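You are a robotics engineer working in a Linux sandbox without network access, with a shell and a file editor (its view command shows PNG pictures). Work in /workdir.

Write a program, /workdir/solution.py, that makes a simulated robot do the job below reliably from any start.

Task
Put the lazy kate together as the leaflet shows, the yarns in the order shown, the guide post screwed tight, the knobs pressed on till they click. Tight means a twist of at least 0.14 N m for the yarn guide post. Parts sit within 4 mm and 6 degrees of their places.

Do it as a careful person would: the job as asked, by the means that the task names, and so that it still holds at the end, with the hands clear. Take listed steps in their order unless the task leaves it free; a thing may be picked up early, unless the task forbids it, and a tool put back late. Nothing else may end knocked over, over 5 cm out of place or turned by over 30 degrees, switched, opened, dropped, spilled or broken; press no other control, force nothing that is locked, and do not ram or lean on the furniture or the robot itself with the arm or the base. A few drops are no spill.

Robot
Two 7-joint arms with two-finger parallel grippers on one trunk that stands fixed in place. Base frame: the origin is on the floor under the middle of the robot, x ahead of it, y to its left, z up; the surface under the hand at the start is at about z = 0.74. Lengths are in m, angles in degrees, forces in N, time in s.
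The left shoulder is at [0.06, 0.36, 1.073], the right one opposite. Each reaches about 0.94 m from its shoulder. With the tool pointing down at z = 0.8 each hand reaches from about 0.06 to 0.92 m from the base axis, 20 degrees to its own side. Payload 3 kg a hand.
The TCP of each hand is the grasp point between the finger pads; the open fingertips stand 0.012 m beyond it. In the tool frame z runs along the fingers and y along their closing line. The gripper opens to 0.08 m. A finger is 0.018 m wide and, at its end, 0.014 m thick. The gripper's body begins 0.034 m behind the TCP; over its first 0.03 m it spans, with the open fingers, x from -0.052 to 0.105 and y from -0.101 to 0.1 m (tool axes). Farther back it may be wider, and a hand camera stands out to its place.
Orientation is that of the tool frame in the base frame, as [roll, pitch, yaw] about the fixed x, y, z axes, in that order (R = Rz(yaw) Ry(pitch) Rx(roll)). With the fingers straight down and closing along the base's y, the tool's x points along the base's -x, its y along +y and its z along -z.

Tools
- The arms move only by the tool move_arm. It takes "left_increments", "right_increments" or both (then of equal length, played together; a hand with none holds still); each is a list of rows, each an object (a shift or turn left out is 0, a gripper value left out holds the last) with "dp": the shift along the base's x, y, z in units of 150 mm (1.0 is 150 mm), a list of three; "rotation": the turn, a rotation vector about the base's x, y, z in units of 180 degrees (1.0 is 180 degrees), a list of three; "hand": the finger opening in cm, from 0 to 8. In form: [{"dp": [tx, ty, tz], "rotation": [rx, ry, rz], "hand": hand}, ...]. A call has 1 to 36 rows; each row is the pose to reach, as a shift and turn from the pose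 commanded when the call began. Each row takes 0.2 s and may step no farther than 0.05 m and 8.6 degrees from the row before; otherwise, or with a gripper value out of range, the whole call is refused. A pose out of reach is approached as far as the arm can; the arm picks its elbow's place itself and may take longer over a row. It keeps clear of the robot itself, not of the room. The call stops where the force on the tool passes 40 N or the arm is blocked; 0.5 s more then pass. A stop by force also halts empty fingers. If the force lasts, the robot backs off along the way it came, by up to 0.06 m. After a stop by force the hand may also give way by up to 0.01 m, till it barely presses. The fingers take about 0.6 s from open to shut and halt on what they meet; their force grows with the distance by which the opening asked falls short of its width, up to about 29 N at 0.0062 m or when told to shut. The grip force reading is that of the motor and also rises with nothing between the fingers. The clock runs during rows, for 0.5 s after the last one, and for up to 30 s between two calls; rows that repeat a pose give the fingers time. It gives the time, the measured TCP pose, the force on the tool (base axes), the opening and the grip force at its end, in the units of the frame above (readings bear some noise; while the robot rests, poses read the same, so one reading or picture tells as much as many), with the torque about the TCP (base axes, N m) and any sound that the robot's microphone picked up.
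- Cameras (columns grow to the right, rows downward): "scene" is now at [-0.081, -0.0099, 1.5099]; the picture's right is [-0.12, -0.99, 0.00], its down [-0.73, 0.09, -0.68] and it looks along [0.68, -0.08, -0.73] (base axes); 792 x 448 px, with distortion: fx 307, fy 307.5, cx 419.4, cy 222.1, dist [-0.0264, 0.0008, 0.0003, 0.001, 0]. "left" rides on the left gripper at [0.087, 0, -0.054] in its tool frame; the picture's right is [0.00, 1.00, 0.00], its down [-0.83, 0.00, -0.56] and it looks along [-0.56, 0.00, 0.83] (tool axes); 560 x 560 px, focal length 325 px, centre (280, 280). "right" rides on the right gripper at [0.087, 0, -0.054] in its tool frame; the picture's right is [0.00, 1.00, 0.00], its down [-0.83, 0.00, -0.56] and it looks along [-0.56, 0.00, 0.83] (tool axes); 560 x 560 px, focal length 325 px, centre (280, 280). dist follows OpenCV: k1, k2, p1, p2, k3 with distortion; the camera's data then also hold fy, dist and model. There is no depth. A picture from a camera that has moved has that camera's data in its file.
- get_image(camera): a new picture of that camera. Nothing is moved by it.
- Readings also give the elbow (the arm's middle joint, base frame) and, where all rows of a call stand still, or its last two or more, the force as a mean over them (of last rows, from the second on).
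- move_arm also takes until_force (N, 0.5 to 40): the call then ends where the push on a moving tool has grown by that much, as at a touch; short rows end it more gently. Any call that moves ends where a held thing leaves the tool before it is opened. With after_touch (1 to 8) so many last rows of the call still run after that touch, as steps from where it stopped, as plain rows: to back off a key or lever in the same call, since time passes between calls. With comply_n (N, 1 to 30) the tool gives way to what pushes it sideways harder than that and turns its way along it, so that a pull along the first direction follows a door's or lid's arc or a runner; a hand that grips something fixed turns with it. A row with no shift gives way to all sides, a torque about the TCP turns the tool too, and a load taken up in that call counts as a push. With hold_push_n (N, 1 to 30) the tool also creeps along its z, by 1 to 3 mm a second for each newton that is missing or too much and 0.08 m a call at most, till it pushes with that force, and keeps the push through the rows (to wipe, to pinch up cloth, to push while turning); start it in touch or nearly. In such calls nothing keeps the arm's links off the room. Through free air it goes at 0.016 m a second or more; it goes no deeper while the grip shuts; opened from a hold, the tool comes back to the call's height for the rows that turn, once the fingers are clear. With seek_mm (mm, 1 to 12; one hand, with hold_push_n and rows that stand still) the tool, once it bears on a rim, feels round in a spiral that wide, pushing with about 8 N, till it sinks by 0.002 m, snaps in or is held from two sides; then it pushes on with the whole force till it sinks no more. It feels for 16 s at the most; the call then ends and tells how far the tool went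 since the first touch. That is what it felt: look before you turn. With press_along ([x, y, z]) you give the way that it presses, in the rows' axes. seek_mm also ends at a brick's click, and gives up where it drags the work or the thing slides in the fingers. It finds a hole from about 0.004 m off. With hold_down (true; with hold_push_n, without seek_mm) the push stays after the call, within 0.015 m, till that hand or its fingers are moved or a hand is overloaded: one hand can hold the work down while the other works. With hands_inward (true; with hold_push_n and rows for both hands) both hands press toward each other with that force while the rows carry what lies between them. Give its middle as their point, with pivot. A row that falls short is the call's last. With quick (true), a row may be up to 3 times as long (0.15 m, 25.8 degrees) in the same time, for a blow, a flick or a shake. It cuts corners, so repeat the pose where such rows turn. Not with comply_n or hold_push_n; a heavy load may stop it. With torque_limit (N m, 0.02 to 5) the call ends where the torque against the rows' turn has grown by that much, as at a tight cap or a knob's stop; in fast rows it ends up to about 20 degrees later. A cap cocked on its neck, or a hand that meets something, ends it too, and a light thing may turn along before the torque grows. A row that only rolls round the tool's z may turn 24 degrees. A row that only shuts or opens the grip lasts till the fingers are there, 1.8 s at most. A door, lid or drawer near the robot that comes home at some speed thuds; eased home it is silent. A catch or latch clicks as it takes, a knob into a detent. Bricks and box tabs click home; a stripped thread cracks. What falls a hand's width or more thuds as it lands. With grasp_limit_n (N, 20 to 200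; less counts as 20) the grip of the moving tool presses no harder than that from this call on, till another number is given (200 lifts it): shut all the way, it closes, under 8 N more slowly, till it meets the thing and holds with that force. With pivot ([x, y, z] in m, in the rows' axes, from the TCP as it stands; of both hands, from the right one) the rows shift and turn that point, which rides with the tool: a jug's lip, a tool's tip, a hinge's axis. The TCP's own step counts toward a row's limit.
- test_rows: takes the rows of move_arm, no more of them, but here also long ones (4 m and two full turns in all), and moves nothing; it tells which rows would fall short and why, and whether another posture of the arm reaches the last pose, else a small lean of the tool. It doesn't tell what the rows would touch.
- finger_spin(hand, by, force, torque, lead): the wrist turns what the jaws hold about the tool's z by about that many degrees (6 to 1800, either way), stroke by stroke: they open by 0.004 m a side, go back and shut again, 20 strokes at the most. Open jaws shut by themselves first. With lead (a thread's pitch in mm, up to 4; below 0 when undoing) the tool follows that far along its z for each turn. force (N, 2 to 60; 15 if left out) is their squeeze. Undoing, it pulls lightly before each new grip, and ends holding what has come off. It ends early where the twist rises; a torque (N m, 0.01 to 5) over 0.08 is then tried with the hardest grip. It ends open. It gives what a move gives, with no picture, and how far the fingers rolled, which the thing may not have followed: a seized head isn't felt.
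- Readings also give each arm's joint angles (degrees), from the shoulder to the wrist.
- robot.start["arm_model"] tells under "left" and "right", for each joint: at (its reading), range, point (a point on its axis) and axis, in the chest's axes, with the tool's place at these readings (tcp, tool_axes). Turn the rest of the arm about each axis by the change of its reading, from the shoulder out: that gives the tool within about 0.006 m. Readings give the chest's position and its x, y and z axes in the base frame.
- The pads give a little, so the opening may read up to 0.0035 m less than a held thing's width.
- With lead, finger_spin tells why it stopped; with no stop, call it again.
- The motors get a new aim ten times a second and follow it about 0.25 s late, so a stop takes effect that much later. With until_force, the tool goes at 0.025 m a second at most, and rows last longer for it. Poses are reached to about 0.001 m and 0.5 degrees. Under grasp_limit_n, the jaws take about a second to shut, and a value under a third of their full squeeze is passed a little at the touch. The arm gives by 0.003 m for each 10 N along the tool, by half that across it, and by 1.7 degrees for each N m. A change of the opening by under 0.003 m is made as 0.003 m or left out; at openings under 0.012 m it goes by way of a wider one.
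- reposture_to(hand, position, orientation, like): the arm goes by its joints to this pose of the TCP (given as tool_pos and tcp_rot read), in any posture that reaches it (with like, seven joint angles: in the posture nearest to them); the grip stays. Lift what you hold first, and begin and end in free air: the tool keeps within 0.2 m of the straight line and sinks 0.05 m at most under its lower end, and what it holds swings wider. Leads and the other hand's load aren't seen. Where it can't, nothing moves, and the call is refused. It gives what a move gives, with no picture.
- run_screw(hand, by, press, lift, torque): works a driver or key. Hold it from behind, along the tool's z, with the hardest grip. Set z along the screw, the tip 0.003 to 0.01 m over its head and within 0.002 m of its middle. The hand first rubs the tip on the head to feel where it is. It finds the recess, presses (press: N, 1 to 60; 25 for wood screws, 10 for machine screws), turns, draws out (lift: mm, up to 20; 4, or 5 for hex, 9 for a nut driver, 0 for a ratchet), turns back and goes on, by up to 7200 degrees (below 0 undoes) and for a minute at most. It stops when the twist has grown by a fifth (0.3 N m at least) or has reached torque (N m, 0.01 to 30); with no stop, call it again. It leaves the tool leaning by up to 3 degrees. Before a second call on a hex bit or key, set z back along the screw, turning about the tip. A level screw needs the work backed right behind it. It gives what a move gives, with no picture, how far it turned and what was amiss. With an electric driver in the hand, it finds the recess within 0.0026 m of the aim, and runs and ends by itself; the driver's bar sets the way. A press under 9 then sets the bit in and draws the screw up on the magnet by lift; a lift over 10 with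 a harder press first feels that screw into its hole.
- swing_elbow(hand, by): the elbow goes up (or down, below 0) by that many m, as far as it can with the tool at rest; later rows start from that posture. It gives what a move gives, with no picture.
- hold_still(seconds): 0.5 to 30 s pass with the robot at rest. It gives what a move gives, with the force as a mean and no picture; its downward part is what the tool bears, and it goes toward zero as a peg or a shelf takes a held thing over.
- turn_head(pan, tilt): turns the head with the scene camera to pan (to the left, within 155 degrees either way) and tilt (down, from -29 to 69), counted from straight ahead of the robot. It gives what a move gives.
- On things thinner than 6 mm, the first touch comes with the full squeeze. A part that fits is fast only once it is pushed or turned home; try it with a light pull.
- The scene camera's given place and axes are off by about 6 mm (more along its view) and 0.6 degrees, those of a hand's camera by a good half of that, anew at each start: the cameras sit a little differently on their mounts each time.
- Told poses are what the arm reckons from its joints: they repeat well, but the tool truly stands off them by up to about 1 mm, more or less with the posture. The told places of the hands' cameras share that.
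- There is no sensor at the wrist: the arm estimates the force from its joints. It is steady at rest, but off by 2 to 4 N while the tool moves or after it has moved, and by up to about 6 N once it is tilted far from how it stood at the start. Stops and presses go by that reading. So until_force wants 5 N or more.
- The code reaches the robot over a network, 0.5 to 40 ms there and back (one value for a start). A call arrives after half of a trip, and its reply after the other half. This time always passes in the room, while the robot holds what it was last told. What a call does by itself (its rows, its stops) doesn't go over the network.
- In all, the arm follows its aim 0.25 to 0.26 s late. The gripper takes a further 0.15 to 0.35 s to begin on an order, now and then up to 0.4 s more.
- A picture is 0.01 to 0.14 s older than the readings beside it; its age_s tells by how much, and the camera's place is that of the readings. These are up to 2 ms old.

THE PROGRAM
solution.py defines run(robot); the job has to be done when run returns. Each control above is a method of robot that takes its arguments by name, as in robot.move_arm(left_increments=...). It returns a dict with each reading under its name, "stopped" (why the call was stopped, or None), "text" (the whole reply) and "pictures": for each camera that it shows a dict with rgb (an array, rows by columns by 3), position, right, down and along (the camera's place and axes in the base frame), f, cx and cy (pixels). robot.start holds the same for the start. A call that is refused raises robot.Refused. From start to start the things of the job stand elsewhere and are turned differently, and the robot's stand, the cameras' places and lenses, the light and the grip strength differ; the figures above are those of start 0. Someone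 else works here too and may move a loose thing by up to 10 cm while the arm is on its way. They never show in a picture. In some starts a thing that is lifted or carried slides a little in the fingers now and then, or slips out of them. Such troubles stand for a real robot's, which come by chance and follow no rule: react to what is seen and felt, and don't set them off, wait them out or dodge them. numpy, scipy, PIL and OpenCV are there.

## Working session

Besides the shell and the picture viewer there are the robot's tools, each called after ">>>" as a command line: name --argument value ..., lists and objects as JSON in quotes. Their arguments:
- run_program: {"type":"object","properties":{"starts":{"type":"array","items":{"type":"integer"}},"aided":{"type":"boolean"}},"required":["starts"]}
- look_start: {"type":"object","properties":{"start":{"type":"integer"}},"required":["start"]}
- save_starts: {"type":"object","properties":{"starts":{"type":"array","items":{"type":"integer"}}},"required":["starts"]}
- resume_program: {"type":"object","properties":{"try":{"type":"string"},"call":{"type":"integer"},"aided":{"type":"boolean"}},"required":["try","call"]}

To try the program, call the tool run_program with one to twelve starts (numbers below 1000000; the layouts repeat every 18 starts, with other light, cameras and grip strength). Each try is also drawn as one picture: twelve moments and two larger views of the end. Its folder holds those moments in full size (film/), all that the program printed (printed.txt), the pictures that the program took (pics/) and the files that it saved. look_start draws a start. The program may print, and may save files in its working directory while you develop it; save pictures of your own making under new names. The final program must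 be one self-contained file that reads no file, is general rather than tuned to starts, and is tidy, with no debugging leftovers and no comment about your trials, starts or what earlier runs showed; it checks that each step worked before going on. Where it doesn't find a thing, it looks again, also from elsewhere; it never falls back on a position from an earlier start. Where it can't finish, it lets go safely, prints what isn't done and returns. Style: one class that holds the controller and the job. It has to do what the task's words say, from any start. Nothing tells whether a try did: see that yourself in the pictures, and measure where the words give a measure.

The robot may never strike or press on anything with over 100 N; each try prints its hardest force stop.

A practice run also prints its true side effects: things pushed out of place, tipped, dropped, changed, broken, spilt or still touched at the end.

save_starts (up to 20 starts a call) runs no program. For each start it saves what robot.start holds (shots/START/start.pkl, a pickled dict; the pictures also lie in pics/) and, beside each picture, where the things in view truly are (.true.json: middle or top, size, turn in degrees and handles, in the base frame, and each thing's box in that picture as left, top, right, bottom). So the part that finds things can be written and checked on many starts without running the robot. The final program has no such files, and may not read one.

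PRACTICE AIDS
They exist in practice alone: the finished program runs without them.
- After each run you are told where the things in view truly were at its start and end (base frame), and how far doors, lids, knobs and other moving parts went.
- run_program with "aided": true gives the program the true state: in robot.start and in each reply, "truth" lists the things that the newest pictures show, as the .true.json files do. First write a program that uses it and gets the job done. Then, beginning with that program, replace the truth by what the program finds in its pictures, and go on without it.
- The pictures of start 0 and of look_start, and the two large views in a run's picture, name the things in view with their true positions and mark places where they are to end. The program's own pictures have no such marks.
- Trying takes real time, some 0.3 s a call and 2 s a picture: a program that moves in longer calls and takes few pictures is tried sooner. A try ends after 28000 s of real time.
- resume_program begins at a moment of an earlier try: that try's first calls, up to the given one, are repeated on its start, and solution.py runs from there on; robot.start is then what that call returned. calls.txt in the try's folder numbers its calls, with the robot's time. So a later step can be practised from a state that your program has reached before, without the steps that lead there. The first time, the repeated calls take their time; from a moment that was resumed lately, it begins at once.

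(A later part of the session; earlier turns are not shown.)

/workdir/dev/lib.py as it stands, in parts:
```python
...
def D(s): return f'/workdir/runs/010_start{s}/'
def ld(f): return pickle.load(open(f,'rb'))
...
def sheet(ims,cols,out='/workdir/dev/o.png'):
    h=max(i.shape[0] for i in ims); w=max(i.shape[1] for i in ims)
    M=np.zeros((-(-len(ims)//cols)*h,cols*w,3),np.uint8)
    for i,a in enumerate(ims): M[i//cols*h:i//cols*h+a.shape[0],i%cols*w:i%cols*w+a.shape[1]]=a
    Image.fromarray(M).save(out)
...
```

```bash
cd /workdir; ls; ls src dev runs; wc -l src/*.py; cat src/a_head.py
```

```text
dev
pics
runs
shots
solution.py
src
start0
dev:
base.py
c1.py
cal.py
crop.py
e1.py
e2.py
e3.py
e4.py
e5.py
lay.py
lib.py
m0.png
m1.png
m2.png
mo.py
mont.py
o.png
o2.png
ortho.py
t_cal.py
t_cal2.py
t_fit.py
t_prof.py

runs:
002_start6
003_start6
004_start6
005_start6
006_start6
007_start6
008_start6
009_start6
010_start0
010_start1
010_start11
010_start12
010_start13
010_start14
010_start16
010_start2
010_start3
010_start5
010_start6
010_start9

src:
a_head.py
b_geom.py
c_view.py
   53 src/a_head.py
  129 src/b_geom.py
  176 src/c_view.py
  358 total
"""Assemble a lazy kate: guide post, spindles, cork pads, yarn bobbins and end knobs.

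Each hand camera is calibrated on the brass bushes of the base. All loose parts are solids of
revolution, and are measured by fitting their outlines to the edges in the pictures, on the table
as well as in the fingers. Lengths are in m and angles in degrees unless a name says otherwise.
"""
from itertools import combinations, permutations, product
from types import SimpleNamespace as Record

import cv2
import numpy as np
from scipy.ndimage import maximum_filter
from scipy.optimize import least_squares
from scipy.spatial.transform import Rotation

MM = 0.001
UP = np.array([0.0, 0.0, 1.0])
TABLE_Z = 0.74

# ---------------------------------------------------------------------------- the kit
# The base's frame: origin in the middle of its top, x away from the stud, y to the left.
BASE_HALF = np.array([70.0, 150.0]) * MM
BASE_HEIGHT = 30 * MM
BUSHES = np.array([[21.0, 95.0, 0.0], [21.0, 0.0, 0.0], [21.0, -95.0, 0.0]]) * MM
BUSH_RADIUS = 9 * MM
STUD = np.array([-49.0, 0.0, 0.0]) * MM
BOARD_HALF = np.array([155.0, 400.0]) * MM
BOARD_HEIGHT = 8 * MM


def solid(profile, **facts):
    """A solid of revolution from (radius, height) corners in mm, listed from its foot outward."""
    corners = np.array(profile, float) * MM
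    run = np.roll(corners, -1, axis=0) - corners
    normals = np.c_[run[:, 1], -run[:, 0]] / np.linalg.norm(run, axis=1)[:, None]
    cell = 0.25 * MM
    size = np.ceil(corners.max(axis=0) / cell).astype(int) + 1
    section = np.zeros((size[1], size[0]), np.uint8)
    cv2.fillPoly(section, [np.round(corners / cell).astype(np.int32)], 1)
    return Record(corners=corners, normals=normals, section=section, cell=cell,
                  radius=corners[:, 0].max(), height=corners[:, 1].max(), **facts)


KINDS = {
    "post": solid([(3, 0), (14, 0), (14, 7), (9, 13), (9, 18), (13, 25), (13, 50), (9, 55),
                   (0, 55), (0, 12), (3, 12)]),
    "spindle": solid([(0, 0), (4, 0), (5, 1), (5, 115), (4.2, 116), (2.9, 116), (2.9, 122.5),
                      (3.4, 124), (2.2, 127), (0, 127)]),
    "pad": solid([(6.5, 0), (21, 0), (21, 9), (6.5, 9)]),
    "bobbin": solid([(6, 0), (28, 0), (28, 7), (22.5, 7), (22.5, 73), (28, 73), (28, 80), (6, 80)]),
    "knob": solid([(4, 0), (9, 0), (12.5, 4), (12.5, 14), (11, 18), (7.5, 21), (3, 22.3), (0, 22.3),
                   (0, 13), (4, 13)]),
}
```

```bash
cd /workdir; cat src/b_geom.py; cat src/c_view.py
```

```text
# ---------------------------------------------------------------------------- geometry
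def unit(v):
    return v / np.maximum(np.linalg.norm(v, axis=-1, keepdims=True), 1e-12)


def turn(axis, degrees):
    return Rotation.from_euler(axis, degrees, degrees=True).as_matrix()


def angle_between(a, b):
    return np.degrees(np.arccos(np.clip(unit(a) @ unit(b), -1.0, 1.0)))


def turn_onto(a, b):
    """The shortest rotation that takes direction a to direction b."""
    about = np.cross(a, b)
    if np.linalg.norm(about) < 1e-9:
        about = np.cross(a, [0.6, 0.8, 0.0] if abs(a[2]) > 0.5 else UP)
    return Rotation.from_rotvec(unit(about) * angle_between(a, b), degrees=True).as_matrix()


def heading(v):
    return np.degrees(np.arctan2(v[1], v[0]))


def pose(position, axes=None):
    return Record(p=np.array(position, float), R=np.eye(3) if axes is None else np.array(axes))


def to_world(frame, points):
    return frame.p + np.asarray(points) @ frame.R.T


def to_local(frame, points):
    return (np.asarray(points) - frame.p) @ frame.R


def circle(radius, height, count):
    """Points of a level circle about the z axis, and its tangents there."""
    a = np.arange(count) * 2 * np.pi / count
    return (np.c_[radius * np.cos(a), radius * np.sin(a), np.full(count, height)],
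            np.c_[-np.sin(a), np.cos(a), np.zeros(count)])


def segment(a, b, spacing):
    """Points along a straight edge, and its tangents there."""
    a, b = np.asarray(a, float), np.asarray(b, float)
    count = max(1, round(np.linalg.norm(b - a) / spacing))
    return a + np.outer((np.arange(count) + 0.5) / count, b - a), np.tile(unit(b - a), (count, 1))


def rectangle(half, spacing):
    corners = np.array([[1, 1, 0], [-1, 1, 0], [-1, -1, 0], [1, -1, 0]]) * np.r_[half, 0.0]
    return joined([segment(corners[i - 1], corners[i], spacing) for i in range(4)])


def joined(edges):
    return np.vstack([e[0] for e in edges]), np.vstack([e[1] for e in edges])


def inside(shape, points):
    """Which points, given from the middle of a solid, lie within it."""
    r = np.round(np.hypot(points[..., 0], points[..., 1]) / shape.cell).astype(int)
    h = np.round((points[..., 2] + shape.height / 2) / shape.cell).astype(int)
    rows, columns = shape.section.shape
    return (h >= 0) & (h < rows) & (r < columns) & (shape.section[h % rows, r % columns] > 0)


def unhidden(shape, points, eye):
    """Which points on a solid are not hidden from the eye by the solid itself."""
    steps = np.arange(1.5 * MM, max(shape.height, 2 * shape.radius), 1.5 * MM)
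    rays = points[:, None] + unit(eye - points)[:, None] * steps[:, None]
    return ~inside(shape, rays).any(axis=1)


def outline(shape, eye, spacing=2 * MM):
    """The silhouette and the sharp rims of a solid as seen from the eye, all from its middle."""
    corners = shape.corners - [0.0, shape.height / 2]
    distance, bearing = np.hypot(eye[0], eye[1]), np.arctan2(eye[1], eye[0])
    points, tangents, outward = [], [], []
    for i, (r, h) in enumerate(corners):
        before, after = shape.normals[i - 1], shape.normals[i]
        if r > 0:
            ring, along = circle(r, h, max(12, round(2 * np.pi * r / spacing)))
            radial = ring * [1, 1, 0] / r
            sight = np.c_[((eye - ring) * radial).sum(axis=1), np.full(len(ring), eye[2] - h)]
            faces = np.c_[sight @ before > 0, sight @ after > 0]
            convex = before[0] * after[1] - before[1] * after[0] > 0
            sharp = before @ after < 0.5
            keep = (faces.all(axis=1) & sharp) | (faces.any(axis=1) & ~faces.all(axis=1) & convex)
            mean = unit(before + after)
            points.append(ring[keep])
            tangents.append(along[keep])
            outward.append((radial * mean[0] + UP * mean[1])[keep])
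        r2, h2 = corners[(i + 1) % len(corners)]
        if after[0] > 0.05 and r + r2 > 0:
            cosine = (r - after[1] * (eye[2] - h) / after[0]) / max(distance, 1e-9)
            for side in (-1, 1) if abs(cosine) < 1 else ():
                a = bearing + side * np.arccos(cosine)
                radial = np.array([np.cos(a), np.sin(a), 0.0])
                line, along = segment(radial * r + UP * h, radial * r2 + UP * h2, spacing)
                points.append(line)
                tangents.append(along)
                outward.append(np.tile(radial * after[0] + UP * after[1], (len(line), 1)))
    points, tangents, outward = np.vstack(points), np.vstack(tangents), np.vstack(outward)
    keep = unhidden(shape, points + outward * 0.5 * MM, eye)
    return points[keep], tangents[keep]


def hand_boxes(gap):
    """The hand as boxes (low corner, high corner) in the tool frame; the fingers come first."""
    g = gap / 2 / MM
    boxes = [[(-9, g, -9), (9, g + 15, 12)], [(-9, -g - 15, -9), (9, -g, 12)],
             [(-12, g + 7, -36), (12, g + 28, -6)], [(-12, -g - 28, -36), (12, -g - 7, -6)],
             [(-23, -102, -60), (23, 102, -34.5)],      # palm
             [(-32, -104, -110), (32, 104, -60)],       # body
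             [(-53, -21, -81), (-23, 21, -42)],         # block on the body's back
             [(70, -18, -82), (108, 18, -47)],          # camera
             [(20, -10, -100), (80, 10, -62)],          # its bracket
             [(-75, -75, -150), (75, 75, -112)],        # flange and cable
             [(-60, -60, -290), (60, 60, -150)]]        # wrist
    return np.array(boxes) * MM


def box_corners(boxes):
    return np.stack([np.where(pick, boxes[:, 1], boxes[:, 0])
                     for pick in product((False, True), repeat=3)], axis=1)


# ---------------------------------------------------------------------------- pictures
def remounted(told, mount):
    """A camera's pose, corrected by a shift and a rotation vector in its own axes."""
    return pose(to_world(told, mount[:3]), told.R @ Rotation.from_rotvec(mount[3:]).as_matrix())


def make_view(picture, mount):
    """A picture with its camera, and its gradients of brightness and of colour."""
    u, _, vt = np.linalg.svd(np.c_[picture["right"], picture["down"], picture["along"]])
    told = pose(picture["position"], u @ vt)
    rgb = np.asarray(picture["rgb"], np.float32)
    smooth = cv2.GaussianBlur(rgb, (0, 0), 0.8)
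    grey = smooth.mean(axis=2)
    logs = np.log(cv2.GaussianBlur(rgb, (0, 0), 1.1) + 12.0)
    channels = np.dstack([grey, logs[..., 0] - logs[..., 1], logs[..., 1] - logs[..., 2]])
    gain = np.dstack([1.0 / (cv2.GaussianBlur(grey, (0, 0), 4.0) + 20.0),
                      np.full_like(grey, 2.0), np.full_like(grey, 1.5)])
    gx, gy = (cv2.Sobel(channels, cv2.CV_32F, *d, ksize=3, scale=0.125) * gain
              for d in ((1, 0), (0, 1)))
    return Record(told=told, camera=remounted(told, mount), f=picture["f"], rgb=smooth, logs=logs,
                  centre=np.array([picture["cx"], picture["cy"]]), gx=gx, gy=gy,
                  free=np.ones(grey.shape, np.float32))


def project(view, points, camera=None):
    local = to_local(camera or view.camera, points)
    return local[..., :2] / np.maximum(local[..., 2:], 1e-4) * view.f + view.centre


def on_level(view, pixels, z):
    """Where the rays through these pixels meet the level plane at height z."""
    rays = np.c_[(pixels - view.centre) / view.f, np.ones(len(pixels))] @ view.camera.R.T
    return view.camera.p + rays * ((z - view.camera.p[2]) / np.minimum(rays[:, 2:], -1e-6))


def sample(image, pixels, outside=0.0):
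    """Bilinear samples of an image at an array of pixels."""
    flat = pixels.reshape(-1, 2).astype(np.float32)
    padded = np.zeros((-(-max(len(flat), 1) // 1024) * 1024, 2), np.float32)
    padded[:len(flat)] = flat
    values = cv2.remap(image, padded.reshape(-1, 1024, 2), None, cv2.INTER_LINEAR,
                       borderValue=(outside,) * 4)
    return values.reshape(len(padded), -1)[:len(flat)].reshape(pixels.shape[:-1] + image.shape[2:])


def in_sight(view, points):
    """Which points fall within the picture and clear of the hand."""
    return sample(view.free, project(view, points)) > 0.99


def image_edges(view, points, tangents):
    """Pixels and unit normals of edges in the picture."""
    pixels = project(view, points)
    along = unit(project(view, points + 0.2 * MM * tangents) - pixels)
    return pixels, np.stack([along[..., 1], -along[..., 0]], axis=-1)


def edge_strength(view, pixels, normals):
    """How well the picture shows an edge with these normals at these pixels, from 0 to 1."""
    gx, gy = sample(view.gx, pixels), sample(view.gy, pixels)
    across = ((gx * normals[..., :1] + gy * normals[..., 1:]) ** 2).sum(axis=-1)
    along = (gx * gx + gy * gy).sum(axis=-1) - across
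    size = np.sqrt(np.maximum(across - 2.0 * along, 0.0))
    return size / (size + 0.035)


def fit_edges(edges_of, start, views, slack, reaches=(5.0, 3.0, 2.0, 1.5, 1.5), prior=None):
    """Move a model until its edges lie on those of the pictures.

    edges_of(eye) gives the model's edges in its own frame. slack is how far it may be expected to
    be from the prior pose: along, then about, the columns of slack's frame (m and degrees).
    """
    prior = prior or start
    now = pose(start.p, start.R)
    frame, spread = slack
    both = np.kron(np.eye(2), frame)
    stiffness = both @ np.diag(np.r_[spread[:3], np.radians(spread[3:])] ** -2.0) @ both.T
    for reach in reaches:
        rows, gaps, weights = [np.zeros((0, 6))], [np.zeros(0)], [np.zeros(0)]
        for view in views:
            points, tangents = edges_of(to_local(now, view.camera.p))
            points, tangents = to_world(now, points), tangents @ now.R.T
            seen = in_sight(view, points)
            points, tangents = points[seen], tangents[seen]
            pixels, normals = image_edges(view, points, tangents)
            offsets = np.arange(-1.6 * reach - 0.5, 1.6 * reach + 0.6, 0.5)
            strength = edge_strength(view, pixels[:, None] + offsets[:, None] * normals[:, None],
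                                     normals[:, None])
            left, middle, right = strength[:, :-2], strength[:, 1:-1], strength[:, 2:]
            merit = middle * np.exp(-0.5 * (offsets[1:-1] / reach) ** 2)
            merit[(middle < left) | (middle < right)] = 0.0
            best = (np.arange(len(points)), merit.argmax(axis=1))
            bend = np.maximum(2 * middle[best] - left[best] - right[best], 1e-6)
            gaps.append(offsets[1:-1][best[1]]
                        + np.clip(0.25 * (right[best] - left[best]) / bend, -0.25, 0.25))
            weights.append(np.where(merit[best] > 0, middle[best], 0.0) ** 2)
            local = to_local(view.camera, points)
            pull = np.c_[normals, -(normals * local[:, :2]).sum(axis=1) / local[:, 2]]
            pull = pull @ view.camera.R.T * view.f / local[:, 2:]
            rows.append(np.c_[pull, np.cross(points - now.p, pull)])
        rows, gaps, weights = np.vstack(rows), np.concatenate(gaps), np.concatenate(weights)
        astray = np.r_[now.p - prior.p, Rotation.from_matrix(now.R @ prior.R.T).as_rotvec()]
        step = np.zeros(6)
        for scale in np.geomspace(reach, max(0.6, reach / 3), 4):
            trust = weights / (1 + ((gaps - rows @ step) / scale) ** 2) ** 2
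            step = np.linalg.solve(rows.T * trust @ rows + stiffness,
                                   rows.T @ (trust * gaps) - stiffness @ astray)
        now = pose(now.p + step[:3], Rotation.from_rotvec(step[3:]).as_matrix() @ now.R)
    now.count = len(gaps)
    agreement = np.sqrt(weights) * np.exp(-0.5 * ((gaps - rows @ step) / 0.7) ** 2)
    now.score = agreement.sum() / max(len(gaps), 15)
    return now


def level_grid(middle, half, z, cell):
    """A grid of points on a level plane: rows run along x, columns along y."""
    xs, ys = (np.arange(m - h, m + h, cell) for m, h in zip(middle[:2], half))
    return np.dstack(np.meshgrid(xs, ys, [z], indexing="ij"))


def peaks(score, floor, size, most):
    """Indices of the highest local maxima of a map."""
    found = np.argwhere((score == maximum_filter(score, size)) & (score > floor))
    return [tuple(i) for i in found[np.argsort(-score[tuple(found.T)])][:most]]


def find_bushes(view, middle, half):
    """The middles of the three brass bushes near a point on the base's top, or None."""
    cell = 0.75 * MM
    grid = level_grid(middle, half, middle[2], cell)
    pixels = project(view, grid)
    green = sample(np.ascontiguousarray(view.logs[..., 1]), pixels)
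    radius = np.hypot(*np.mgrid[-20:21, -20:21]) * cell / MM

    def band(low, high):
        kernel = ((radius >= low) & (radius < high)).astype(np.float32)
        return cv2.filter2D(green, -1, kernel / kernel.sum())

    brass = band(6.0, 8.5)
    score = np.minimum(brass - band(10.5, 14.0), 0.5 * (brass - band(0.0, 4.0)))
    score *= cv2.erode(sample(view.free, pixels), np.ones((25, 25))) > 0.99
    pitch, best = np.linalg.norm(BUSHES[0] - BUSHES[1]), (0.0, None)
    for trio in combinations(peaks(score, 0.05, 15, 12), 3):
        for a, b, c in (trio, trio[1:] + trio[:1], trio[2:] + trio[:2]):
            straight = np.linalg.norm(grid[a] + grid[c] - 2 * grid[b]) < 5 * MM
            spaced = abs(np.linalg.norm(grid[a] - grid[c]) / (2 * pitch) - 1) < 0.07
            if straight and spaced and score[a] + score[b] + score[c] > best[0]:
                best = (score[a] + score[b] + score[c], [grid[a], grid[b], grid[c]])
    if best[1] is None:
        return None
    slack = (np.eye(3), [3 * MM, 3 * MM, 0.01 * MM, 0.01, 0.01, 0.01])
    rings = [fit_edges(lambda eye: circle(BUSH_RADIUS, 0.0, 48), pose(p), [view], slack,
                       (2.0, 1.5, 1.5)).p for p in best[1]]
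    return np.array(rings if rings[0][1] > rings[2][1] else rings[::-1])


def calibrate(views, pixels, base):
    """The camera's correction and the base's pose that explain the bushes in several views."""
    def misses(x):
        bushes = to_world(pose(x[6:9], turn("z", x[9])), BUSHES)
        errors = [project(view, bushes, remounted(view.told, x[:6])) - seen
                  for view, seen in zip(views, pixels)]
        return np.r_[np.ravel(errors), 0.2 * x[:3] / (4 * MM), 0.2 * x[3:6] / np.radians(0.5)]

    start = np.r_[np.zeros(6), base.p, heading(base.R[:, 0])]
    fit = least_squares(misses, start, loss="soft_l1", f_scale=0.5, x_scale=[MM] * 9 + [1.0])
    return fit.x[:6], pose(fit.x[6:9], turn("z", fit.x[9])), np.sqrt(np.mean(fit.fun ** 2))


def mask_out(view, points, margin=5):
    """Mark the picture of a convex thing as hidden."""
    hull = cv2.convexHull(np.clip(project(view, points), -5000, 5000).round().astype(np.int32))
    cv2.fillConvexPoly(view.free, hull, 0.0)
    cv2.polylines(view.free, [hull], True, 0.0, margin)
```

```bash
cd /workdir; cat dev/lib.py; cat dev/c1.py; cat dev/base.py
```

```text
import pickle,glob,sys,os,json
src=''.join(open(f).read() for f in sorted(glob.glob('/workdir/src/*.py')))
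exec(compile(src,'solution','exec'))
from PIL import Image
ST=[0,1,2,3,5,6,9,11,12,13,14,16]
def D(s): return f'/workdir/runs/010_start{s}/'
def ld(f): return pickle.load(open(f,'rb'))
def mounts(s): return ld(D(s)+'mount.pk')
def vw(f,mount):
    d=ld(f); v=make_view(d['pic'],mount); v.raw=d['pic']['rgb']; v.last=d['last']; return v
def draw(view,edges_of,ps,size=200,half=None,col=(0,255,0)):
    pts,_=edges_of(to_local(ps,view.camera.p)); pts=to_world(ps,pts); uv=project(view,pts)
    c=(uv.max(0)+uv.min(0))/2; half=half or (uv.max(0)-uv.min(0)).max()*0.65
    s=size/(2*half); M=np.array([[s,0,size/2-s*c[0]],[0,s,size/2-s*c[1]]])
    im=cv2.warpAffine(view.raw,M,(size,size),flags=cv2.INTER_CUBIC)
    for q,ok in zip(uv@M[:,:2].T+M[:,2],in_sight(view,pts)):
        if ok: cv2.circle(im,(int(round(q[0]*4)),int(round(q[1]*4))),2,col,-1,cv2.LINE_8,2)
    return im
def txt(im,t,y=12): cv2.putText(im,t,(2,y),0,0.38,(255,255,255),1,cv2.LINE_AA); return im
def sheet(ims,cols,out='/workdir/dev/o.png'):
    h=max(i.shape[0] for i in ims); w=max(i.shape[1] for i in ims)
    M=np.zeros((-(-len(ims)//cols)*h,cols*w,3),np.uint8)
    for i,a in enumerate(ims): M[i//cols*h:i//cols*h+a.shape[0],i%cols*w:i%cols*w+a.shape[1]]=a
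    Image.fromarray(M).save(out)
def vwm(f,M):
    d=ld(f); h=d.get('hand') or ('left' if '_left' in f else 'right'); v=vw(f,M[h]); l=v.last
    v.tool=pose(l[h+'_tool_pos'],Rotation.from_euler('xyz',l[h+'_tcp_rot'],degrees=True).as_matrix())
    for c in box_corners(hand_boxes(l[h+'_finger_gap'])[:5]): mask_out(v,to_world(v.tool,c))
    return v
NAME={'steel':'spindle','cork':'pad','end':'knob','yarn':'post','red':'bobbin','blue':'bobbin','white':'bobbin'}
def truth_pose(t,b):
    c=np.array(t['centre']); k=NAME[t['name'].split()[0]]; tl=np.radians(t['tilt'])
    if k=='post': a=t['yaw']-90
    elif t['tilt']==90: a=t.get('ax',0)
    else:
        d=c[:2]-b[:2]-[0.02,0]; a=(0 if d[0]>0 else 180) if abs(d[0])-0.155>abs(d[1])-0.4 else (90 if d[1]>0 else -90)
    ax=np.array([np.sin(tl)*np.cos(np.radians(a)),np.sin(tl)*np.sin(np.radians(a)),np.cos(tl)])
    return k,pose(c-(ax*0.010 if k=="post" else 0),turn_onto(UP,ax))
def near_sets(s):
    al=ld(D(s)+'all.pkl'); b=np.array([t for t in al if 'base' in t['name']][0]['centre']); M=mounts(s)
    for h,sg in(('right',-1),('left',1)):
        parts=[t for t in al if not any(w in t['name'] for w in('base','board','leaflet')) and (t['centre'][1]-b[1]>0.03)==(sg>0)]
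        for i,t in enumerate(parts):
            f=D(s)+f"near_{h}_{t['name'].split()[0]}_{i}_"
            if os.path.exists(f+'a.pkl'): yield (t,)+truth_pose(t,b)+([f+'a.pkl',f+'b.pkl'],M)
SH={'left':np.array([.06,.36,1.073]),'right':np.array([.06,-.36,1.073])}
def reach(h,p,R):
    w=p-0.207*R[:,2]-SH[h]; u=w-(w@R[:,2])*R[:,2]; return np.linalg.norm(w-0.088*u/np.linalg.norm(u))
def az(h,p): return np.degrees(np.arctan2(p[1]-SH[h][1],p[0]-SH[h][0]))
def run(robot):
    x=X(robot); x.rep=lambda *a:None
    cmd={h:x.pose(h) for h in SH}; ang={h:np.zeros(2) for h in SH}; err=[]
    def mv(h,p,yaw,tilt):
        p0,R0=cmd[h]; a0=ang[h]; a1=np.array([yaw,tilt])
        n=int(max(1,np.ceil(np.linalg.norm(p-p0)/0.04),np.ceil(np.abs(a1-a0).sum()/8)))
        rows=[{'dp':list((p-p0)*k/n/0.15),'rotation':list(Rot.from_matrix(T(*(a0+(a1-a0)*k/n))@R0.T).as_rotvec(degrees=True)/180)} for k in range(1,n+1)]
        r=x.upd(robot.move_arm(**{h+'_increments':rows}))
        cmd[h]=(p,T(yaw,tilt)); ang[h]=a1; q,R=x.pose(h)
        e=np.r_[(q-p)*1000,Rot.from_matrix(R@cmd[h][1].T).as_rotvec(degrees=True)]; err.append(e)
        if r['stopped'] or np.abs(e).max()>2: print(h,np.round(p,3),yaw,tilt,np.round(e,1),r['stopped'],r[h+'_joint angles'])
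    def look(h,c,yaw,tilt,d,name,zmin=0):
        R=T(yaw,tilt); p=c-d*(R@np.array([-0.56,0,0.83]))-R@np.array([0.087,0,-0.054])
        if p[2]<zmin: p=p-(zmin-p[2])/-(R@np.array([-0.56,0,0.83]))[2]*(R@np.array([-0.56,0,0.83]))
        while reach(h,p,R)>0.70: v=p-SH[h]; v[2]=0; p=p-0.005*v/np.linalg.norm(v)
        p0=cmd[h][0]
        if min(p[2],p0[2])<0.9:
            if p0[2]<0.9: mv(h,np.r_[p0[:2],0.905],*ang[h])
            if p[2]<0.9: mv(h,np.r_[p[:2],0.905],yaw,tilt)
        mv(h,p,yaw,tilt); x.pic(h,name)
        for t in x.find(''):
            if not any(t['name']==u['name'] and np.linalg.norm(np.subtract(t['centre'],u['centre']))<0.01 for u in al): al.append(t)
    al=list(x.find('')); b=np.array(x.find('kate base')[0]['centre']); c=np.array([b[0]+0.021,b[1],0.778])
    park=lambda h: (mv(h,np.r_[cmd[h][0][:2],max(cmd[h][0][2],1.0)],*ang[h]),mv(h,np.array([0.4,0.46*np.sign(SH[h][1]),1.05]),0,0))
    park('left')
    for h,sg in(('right',-1),('left',1)):
        if h=='right': look(h,np.array([0.62,-0.05,0.75]),0,15,0.40,'first')
        a=az(h,c)
        for k,(dy,tilt,d) in enumerate([(0,-20,0.22),(-70,0,0.2),(-70,25,0.24),(0,20,0.2),(70,25,0.24),(70,0,0.2)]):
            look(h,c,a+dy,tilt,d,f'cal_{h}_{k}',0.9)
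        if h=='right': look(h,np.array([b[0]+0.28,b[1],0.87]),0,-20,0.40,'leaf')
        look(h,np.array([b[0]+0.08,b[1]+sg*0.08,0.748]),0,20,0.40,f'sur_{h}_0')
        look(h,np.array([b[0]+0.08,b[1]+sg*0.30,0.748]),0,20,0.40,f'sur_{h}_1')
        parts=[t for t in al if not any(w in t['name'] for w in('base','board','leaflet')) and (t['centre'][1]-b[1]>0.03)==(sg>0)]
        for i,t in enumerate(parts):
            q=np.array(t['centre'])
            if 'spindle' in t['name'] and abs(q[1]-b[1]-0.27)>0.01: continue
            tall=[u['foot_top_z'][1] for u in al if 'leaf' not in u['name'] and np.linalg.norm(np.subtract(u['centre'],q)[:2])<0.16]
            zmin=max(tall)+0.025
            n=t['name'].split()[0]
            look(h,q,az(h,q)+sg*30,10,0.17,f'near_{h}_{n}_{i}_a',zmin)
            look(h,q,az(h,q)-sg*35,0,0.14,f'near_{h}_{n}_{i}_b',zmin)
        park(h)
    pickle.dump(al,open('all.pkl','wb'))
    err=np.array(err); print('err mean',np.round(err.mean(0),2),'sd',np.round(err.std(0),2))
import numpy as np, cv2, pickle
from scipy.spatial.transform import Rotation as Rot
DOWN=np.diag([-1.,1.,-1.])
def RZ(a): return Rot.from_euler('z',a,degrees=True).as_matrix()
def RY(a): return Rot.from_euler('y',a,degrees=True).as_matrix()
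def RX(a): return Rot.from_euler('x',a,degrees=True).as_matrix()
class X:
    def __init__(s,robot):
        s.r=robot; s.last=robot.start; s.n=0; s.truth={}
        s.upd(robot.start)
    def upd(s,r):
        if 'left_tool_pos' in r: s.last=r
        if r.get('truth'):
            s.truth=r['truth']
        return r
    def pose(s,h):
        return np.array(s.last[h+'_tool_pos']),Rot.from_euler('xyz',s.last[h+'_tcp_rot'],degrees=True).as_matrix()
    def go(s,h,p=None,R=None,hand=None,step=0.04,astep=8,hold=0,**kw):
        p0,R0=s.pose(h)
        p=p0 if p is None else np.array(p,float); R=R0 if R is None else R
        rv=Rot.from_matrix(R@R0.T).as_rotvec(degrees=True)
        n=int(max(1,np.ceil(np.linalg.norm(p-p0)/step),np.ceil(np.linalg.norm(rv)/astep)))
        n=min(n,36-hold)
        rows=[]
        for k in list(range(1,n+1))+[n]*hold:
            row={'dp':list((p-p0)*k/n/0.15),'rotation':list(rv*k/n/180)}
            if hand is not None: row['hand']=hand
            rows.append(row)
        r=s.upd(s.r.move_arm(**{h+'_increments':rows},**kw))
        if kw or r['stopped'] or hand==0: s.rep(h,r,p)
        return r
    def rep(s,h,r,p=None):
        print(h[0],r.get('clock'),r[h+'_tool_pos'],'F',r[h+'_ft_force'],'gap',r[h+'_finger_gap'],r[h+'_gripper_force'],[l[:150] for l in r['text'].split('\n') if not l.startswith(('left','right','chest','head','clock'))])
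    def pic(s,c,name=None):
        r=s.r.get_image(camera=c); s.upd(r)
        p=r['pictures'][c]
        name=name or f'p{s.n}'; s.n+=1
        pickle.dump({'pic':p,'truth':r.get('truth'),'last':{k:v for k,v in s.last.items() if k!='pictures'}},open(name+'.pkl','wb'))
        return p
    def find(s,name):
        t=s.truth
        if isinstance(t,dict): t=t.get('things',t)
        return [x for x in t if name in x['name']]
def T(yaw,tilt=0): return RZ(yaw)@RY(tilt)@DOWN
def extra(r):
    print('   EXTRA',{k:v for k,v in r.items() if not(k.startswith('left_') or k.startswith('right_') or k in('text','pictures','truth','chest position','chest axes','head pan, tilt','clock'))})
def tr(x,name):
    x.pic('scene'); print('   TRUTH',[(t['centre'],t['yaw'],t['tilt']) for t in x.find(name)])
```

View /workdir/start0/pics/000_scene.png

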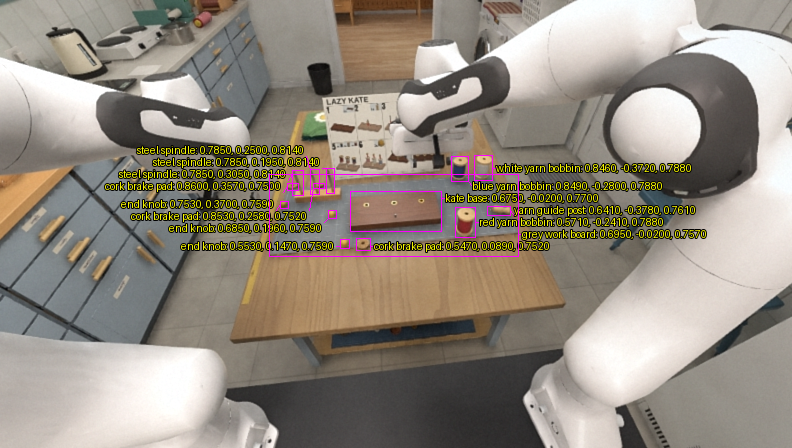

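```bash
cd /workdir; cat > /tmp/a.py <<'E'
exec(open('/workdir/dev/lib.py').read())
ims=[]
for s in [0,12]:
  for n in ['leaf','sur_right_1','sur_left_1']:
    ims.append(ld(D(s)+n+'.pkl')['pic']['rgb'])
sheet(ims,3)
for t in ld(D(0)+'all.pkl'): print(t)
E
python3 /tmp/a.py
```

```text
{'name': 'steel spindle', 'centre': [0.785, 0.195, 0.814], 'size': [0.01, 0.01, 0.127], 'yaw': -90.0, 'tilt': 0, 'foot_top_z': [0.751, 0.878]}
{'name': 'cork brake pad', 'centre': [0.547, 0.089, 0.752], 'size': [0.042, 0.04, 0.009], 'yaw': -137.0, 'tilt': 0, 'foot_top_z': [0.748, 0.757]}
{'name': 'red yarn bobbin', 'centre': [0.571, -0.241, 0.788], 'size': [0.056, 0.053, 0.08], 'yaw': 52.0, 'tilt': 0, 'foot_top_z': [0.748, 0.828]}
{'name': 'steel spindle', 'centre': [0.785, 0.25, 0.814], 'size': [0.01, 0.01, 0.127], 'yaw': -90.0, 'tilt': 0, 'foot_top_z': [0.751, 0.878]}
{'name': 'cork brake pad', 'centre': [0.86, 0.357, 0.75], 'size': [0.042, 0.04, 0.009], 'yaw': -106.0, 'tilt': 15, 'foot_top_z': [0.739, 0.761]}
{'name': 'white yarn bobbin', 'centre': [0.846, -0.372, 0.788], 'size': [0.056, 0.053, 0.08], 'yaw': 47.0, 'tilt': 0, 'foot_top_z': [0.748, 0.828]}
{'name': 'steel spindle', 'centre': [0.785, 0.305, 0.814], 'size': [0.01, 0.01, 0.127], 'yaw': -90.0, 'tilt': 0, 'foot_top_z': [0.751, 0.878]}
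{'name': 'cork brake pad', 'centre': [0.853, 0.258, 0.752], 'size': [0.042, 0.04, 0.009], 'yaw': 64.0, 'tilt': 22, 'foot_top_z': [0.738, 0.766]}
{'name': 'blue yarn bobbin', 'centre': [0.849, -0.28, 0.788], 'size': [0.056, 0.053, 0.08], 'yaw': 111.0, 'tilt': 0, 'foot_top_z': [0.748, 0.828]}
{'name': 'end knob', 'centre': [0.685, 0.196, 0.759], 'size': [0.025, 0.025, 0.022], 'yaw': 93.0, 'tilt': 0, 'foot_top_z': [0.748, 0.77]}
{'name': 'end knob', 'centre': [0.553, 0.147, 0.759], 'size': [0.025, 0.025, 0.022], 'yaw': -41.0, 'tilt': 0, 'foot_top_z': [0.748, 0.77]}
{'name': 'end knob', 'centre': [0.753, 0.37, 0.759], 'size': [0.025, 0.025, 0.022], 'yaw': -6.0, 'tilt': 0, 'foot_top_z': [0.748, 0.77]}
{'name': 'yarn guide post', 'centre': [0.641, -0.378, 0.761], 'size': [0.028, 0.027, 0.075], 'yaw': 161.0, 'tilt': 91, 'foot_top_z': [0.747, 0.775]}
{'name': 'kate base', 'centre': [0.675, -0.02, 0.77], 'size': [0.3, 0.14, 0.044], 'yaw': -90.0, 'tilt': 0, 'foot_top_z': [0.748, 0.792]}
{'name': 'grey work board', 'centre': [0.695, -0.02, 0.757], 'size': [0.8, 0.31, 0.034], 'yaw': -90.0, 'tilt': 0, 'foot_top_z': [0.74, 0.774]}
{'name': 'lazy kate leaflet', 'centre': [0.99, -0.004, 0.873], 'size': [0.42, 0.193, 0.265], 'yaw': -88.0, 'tilt': 0, 'foot_top_z': [0.74, 1.005]}
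```

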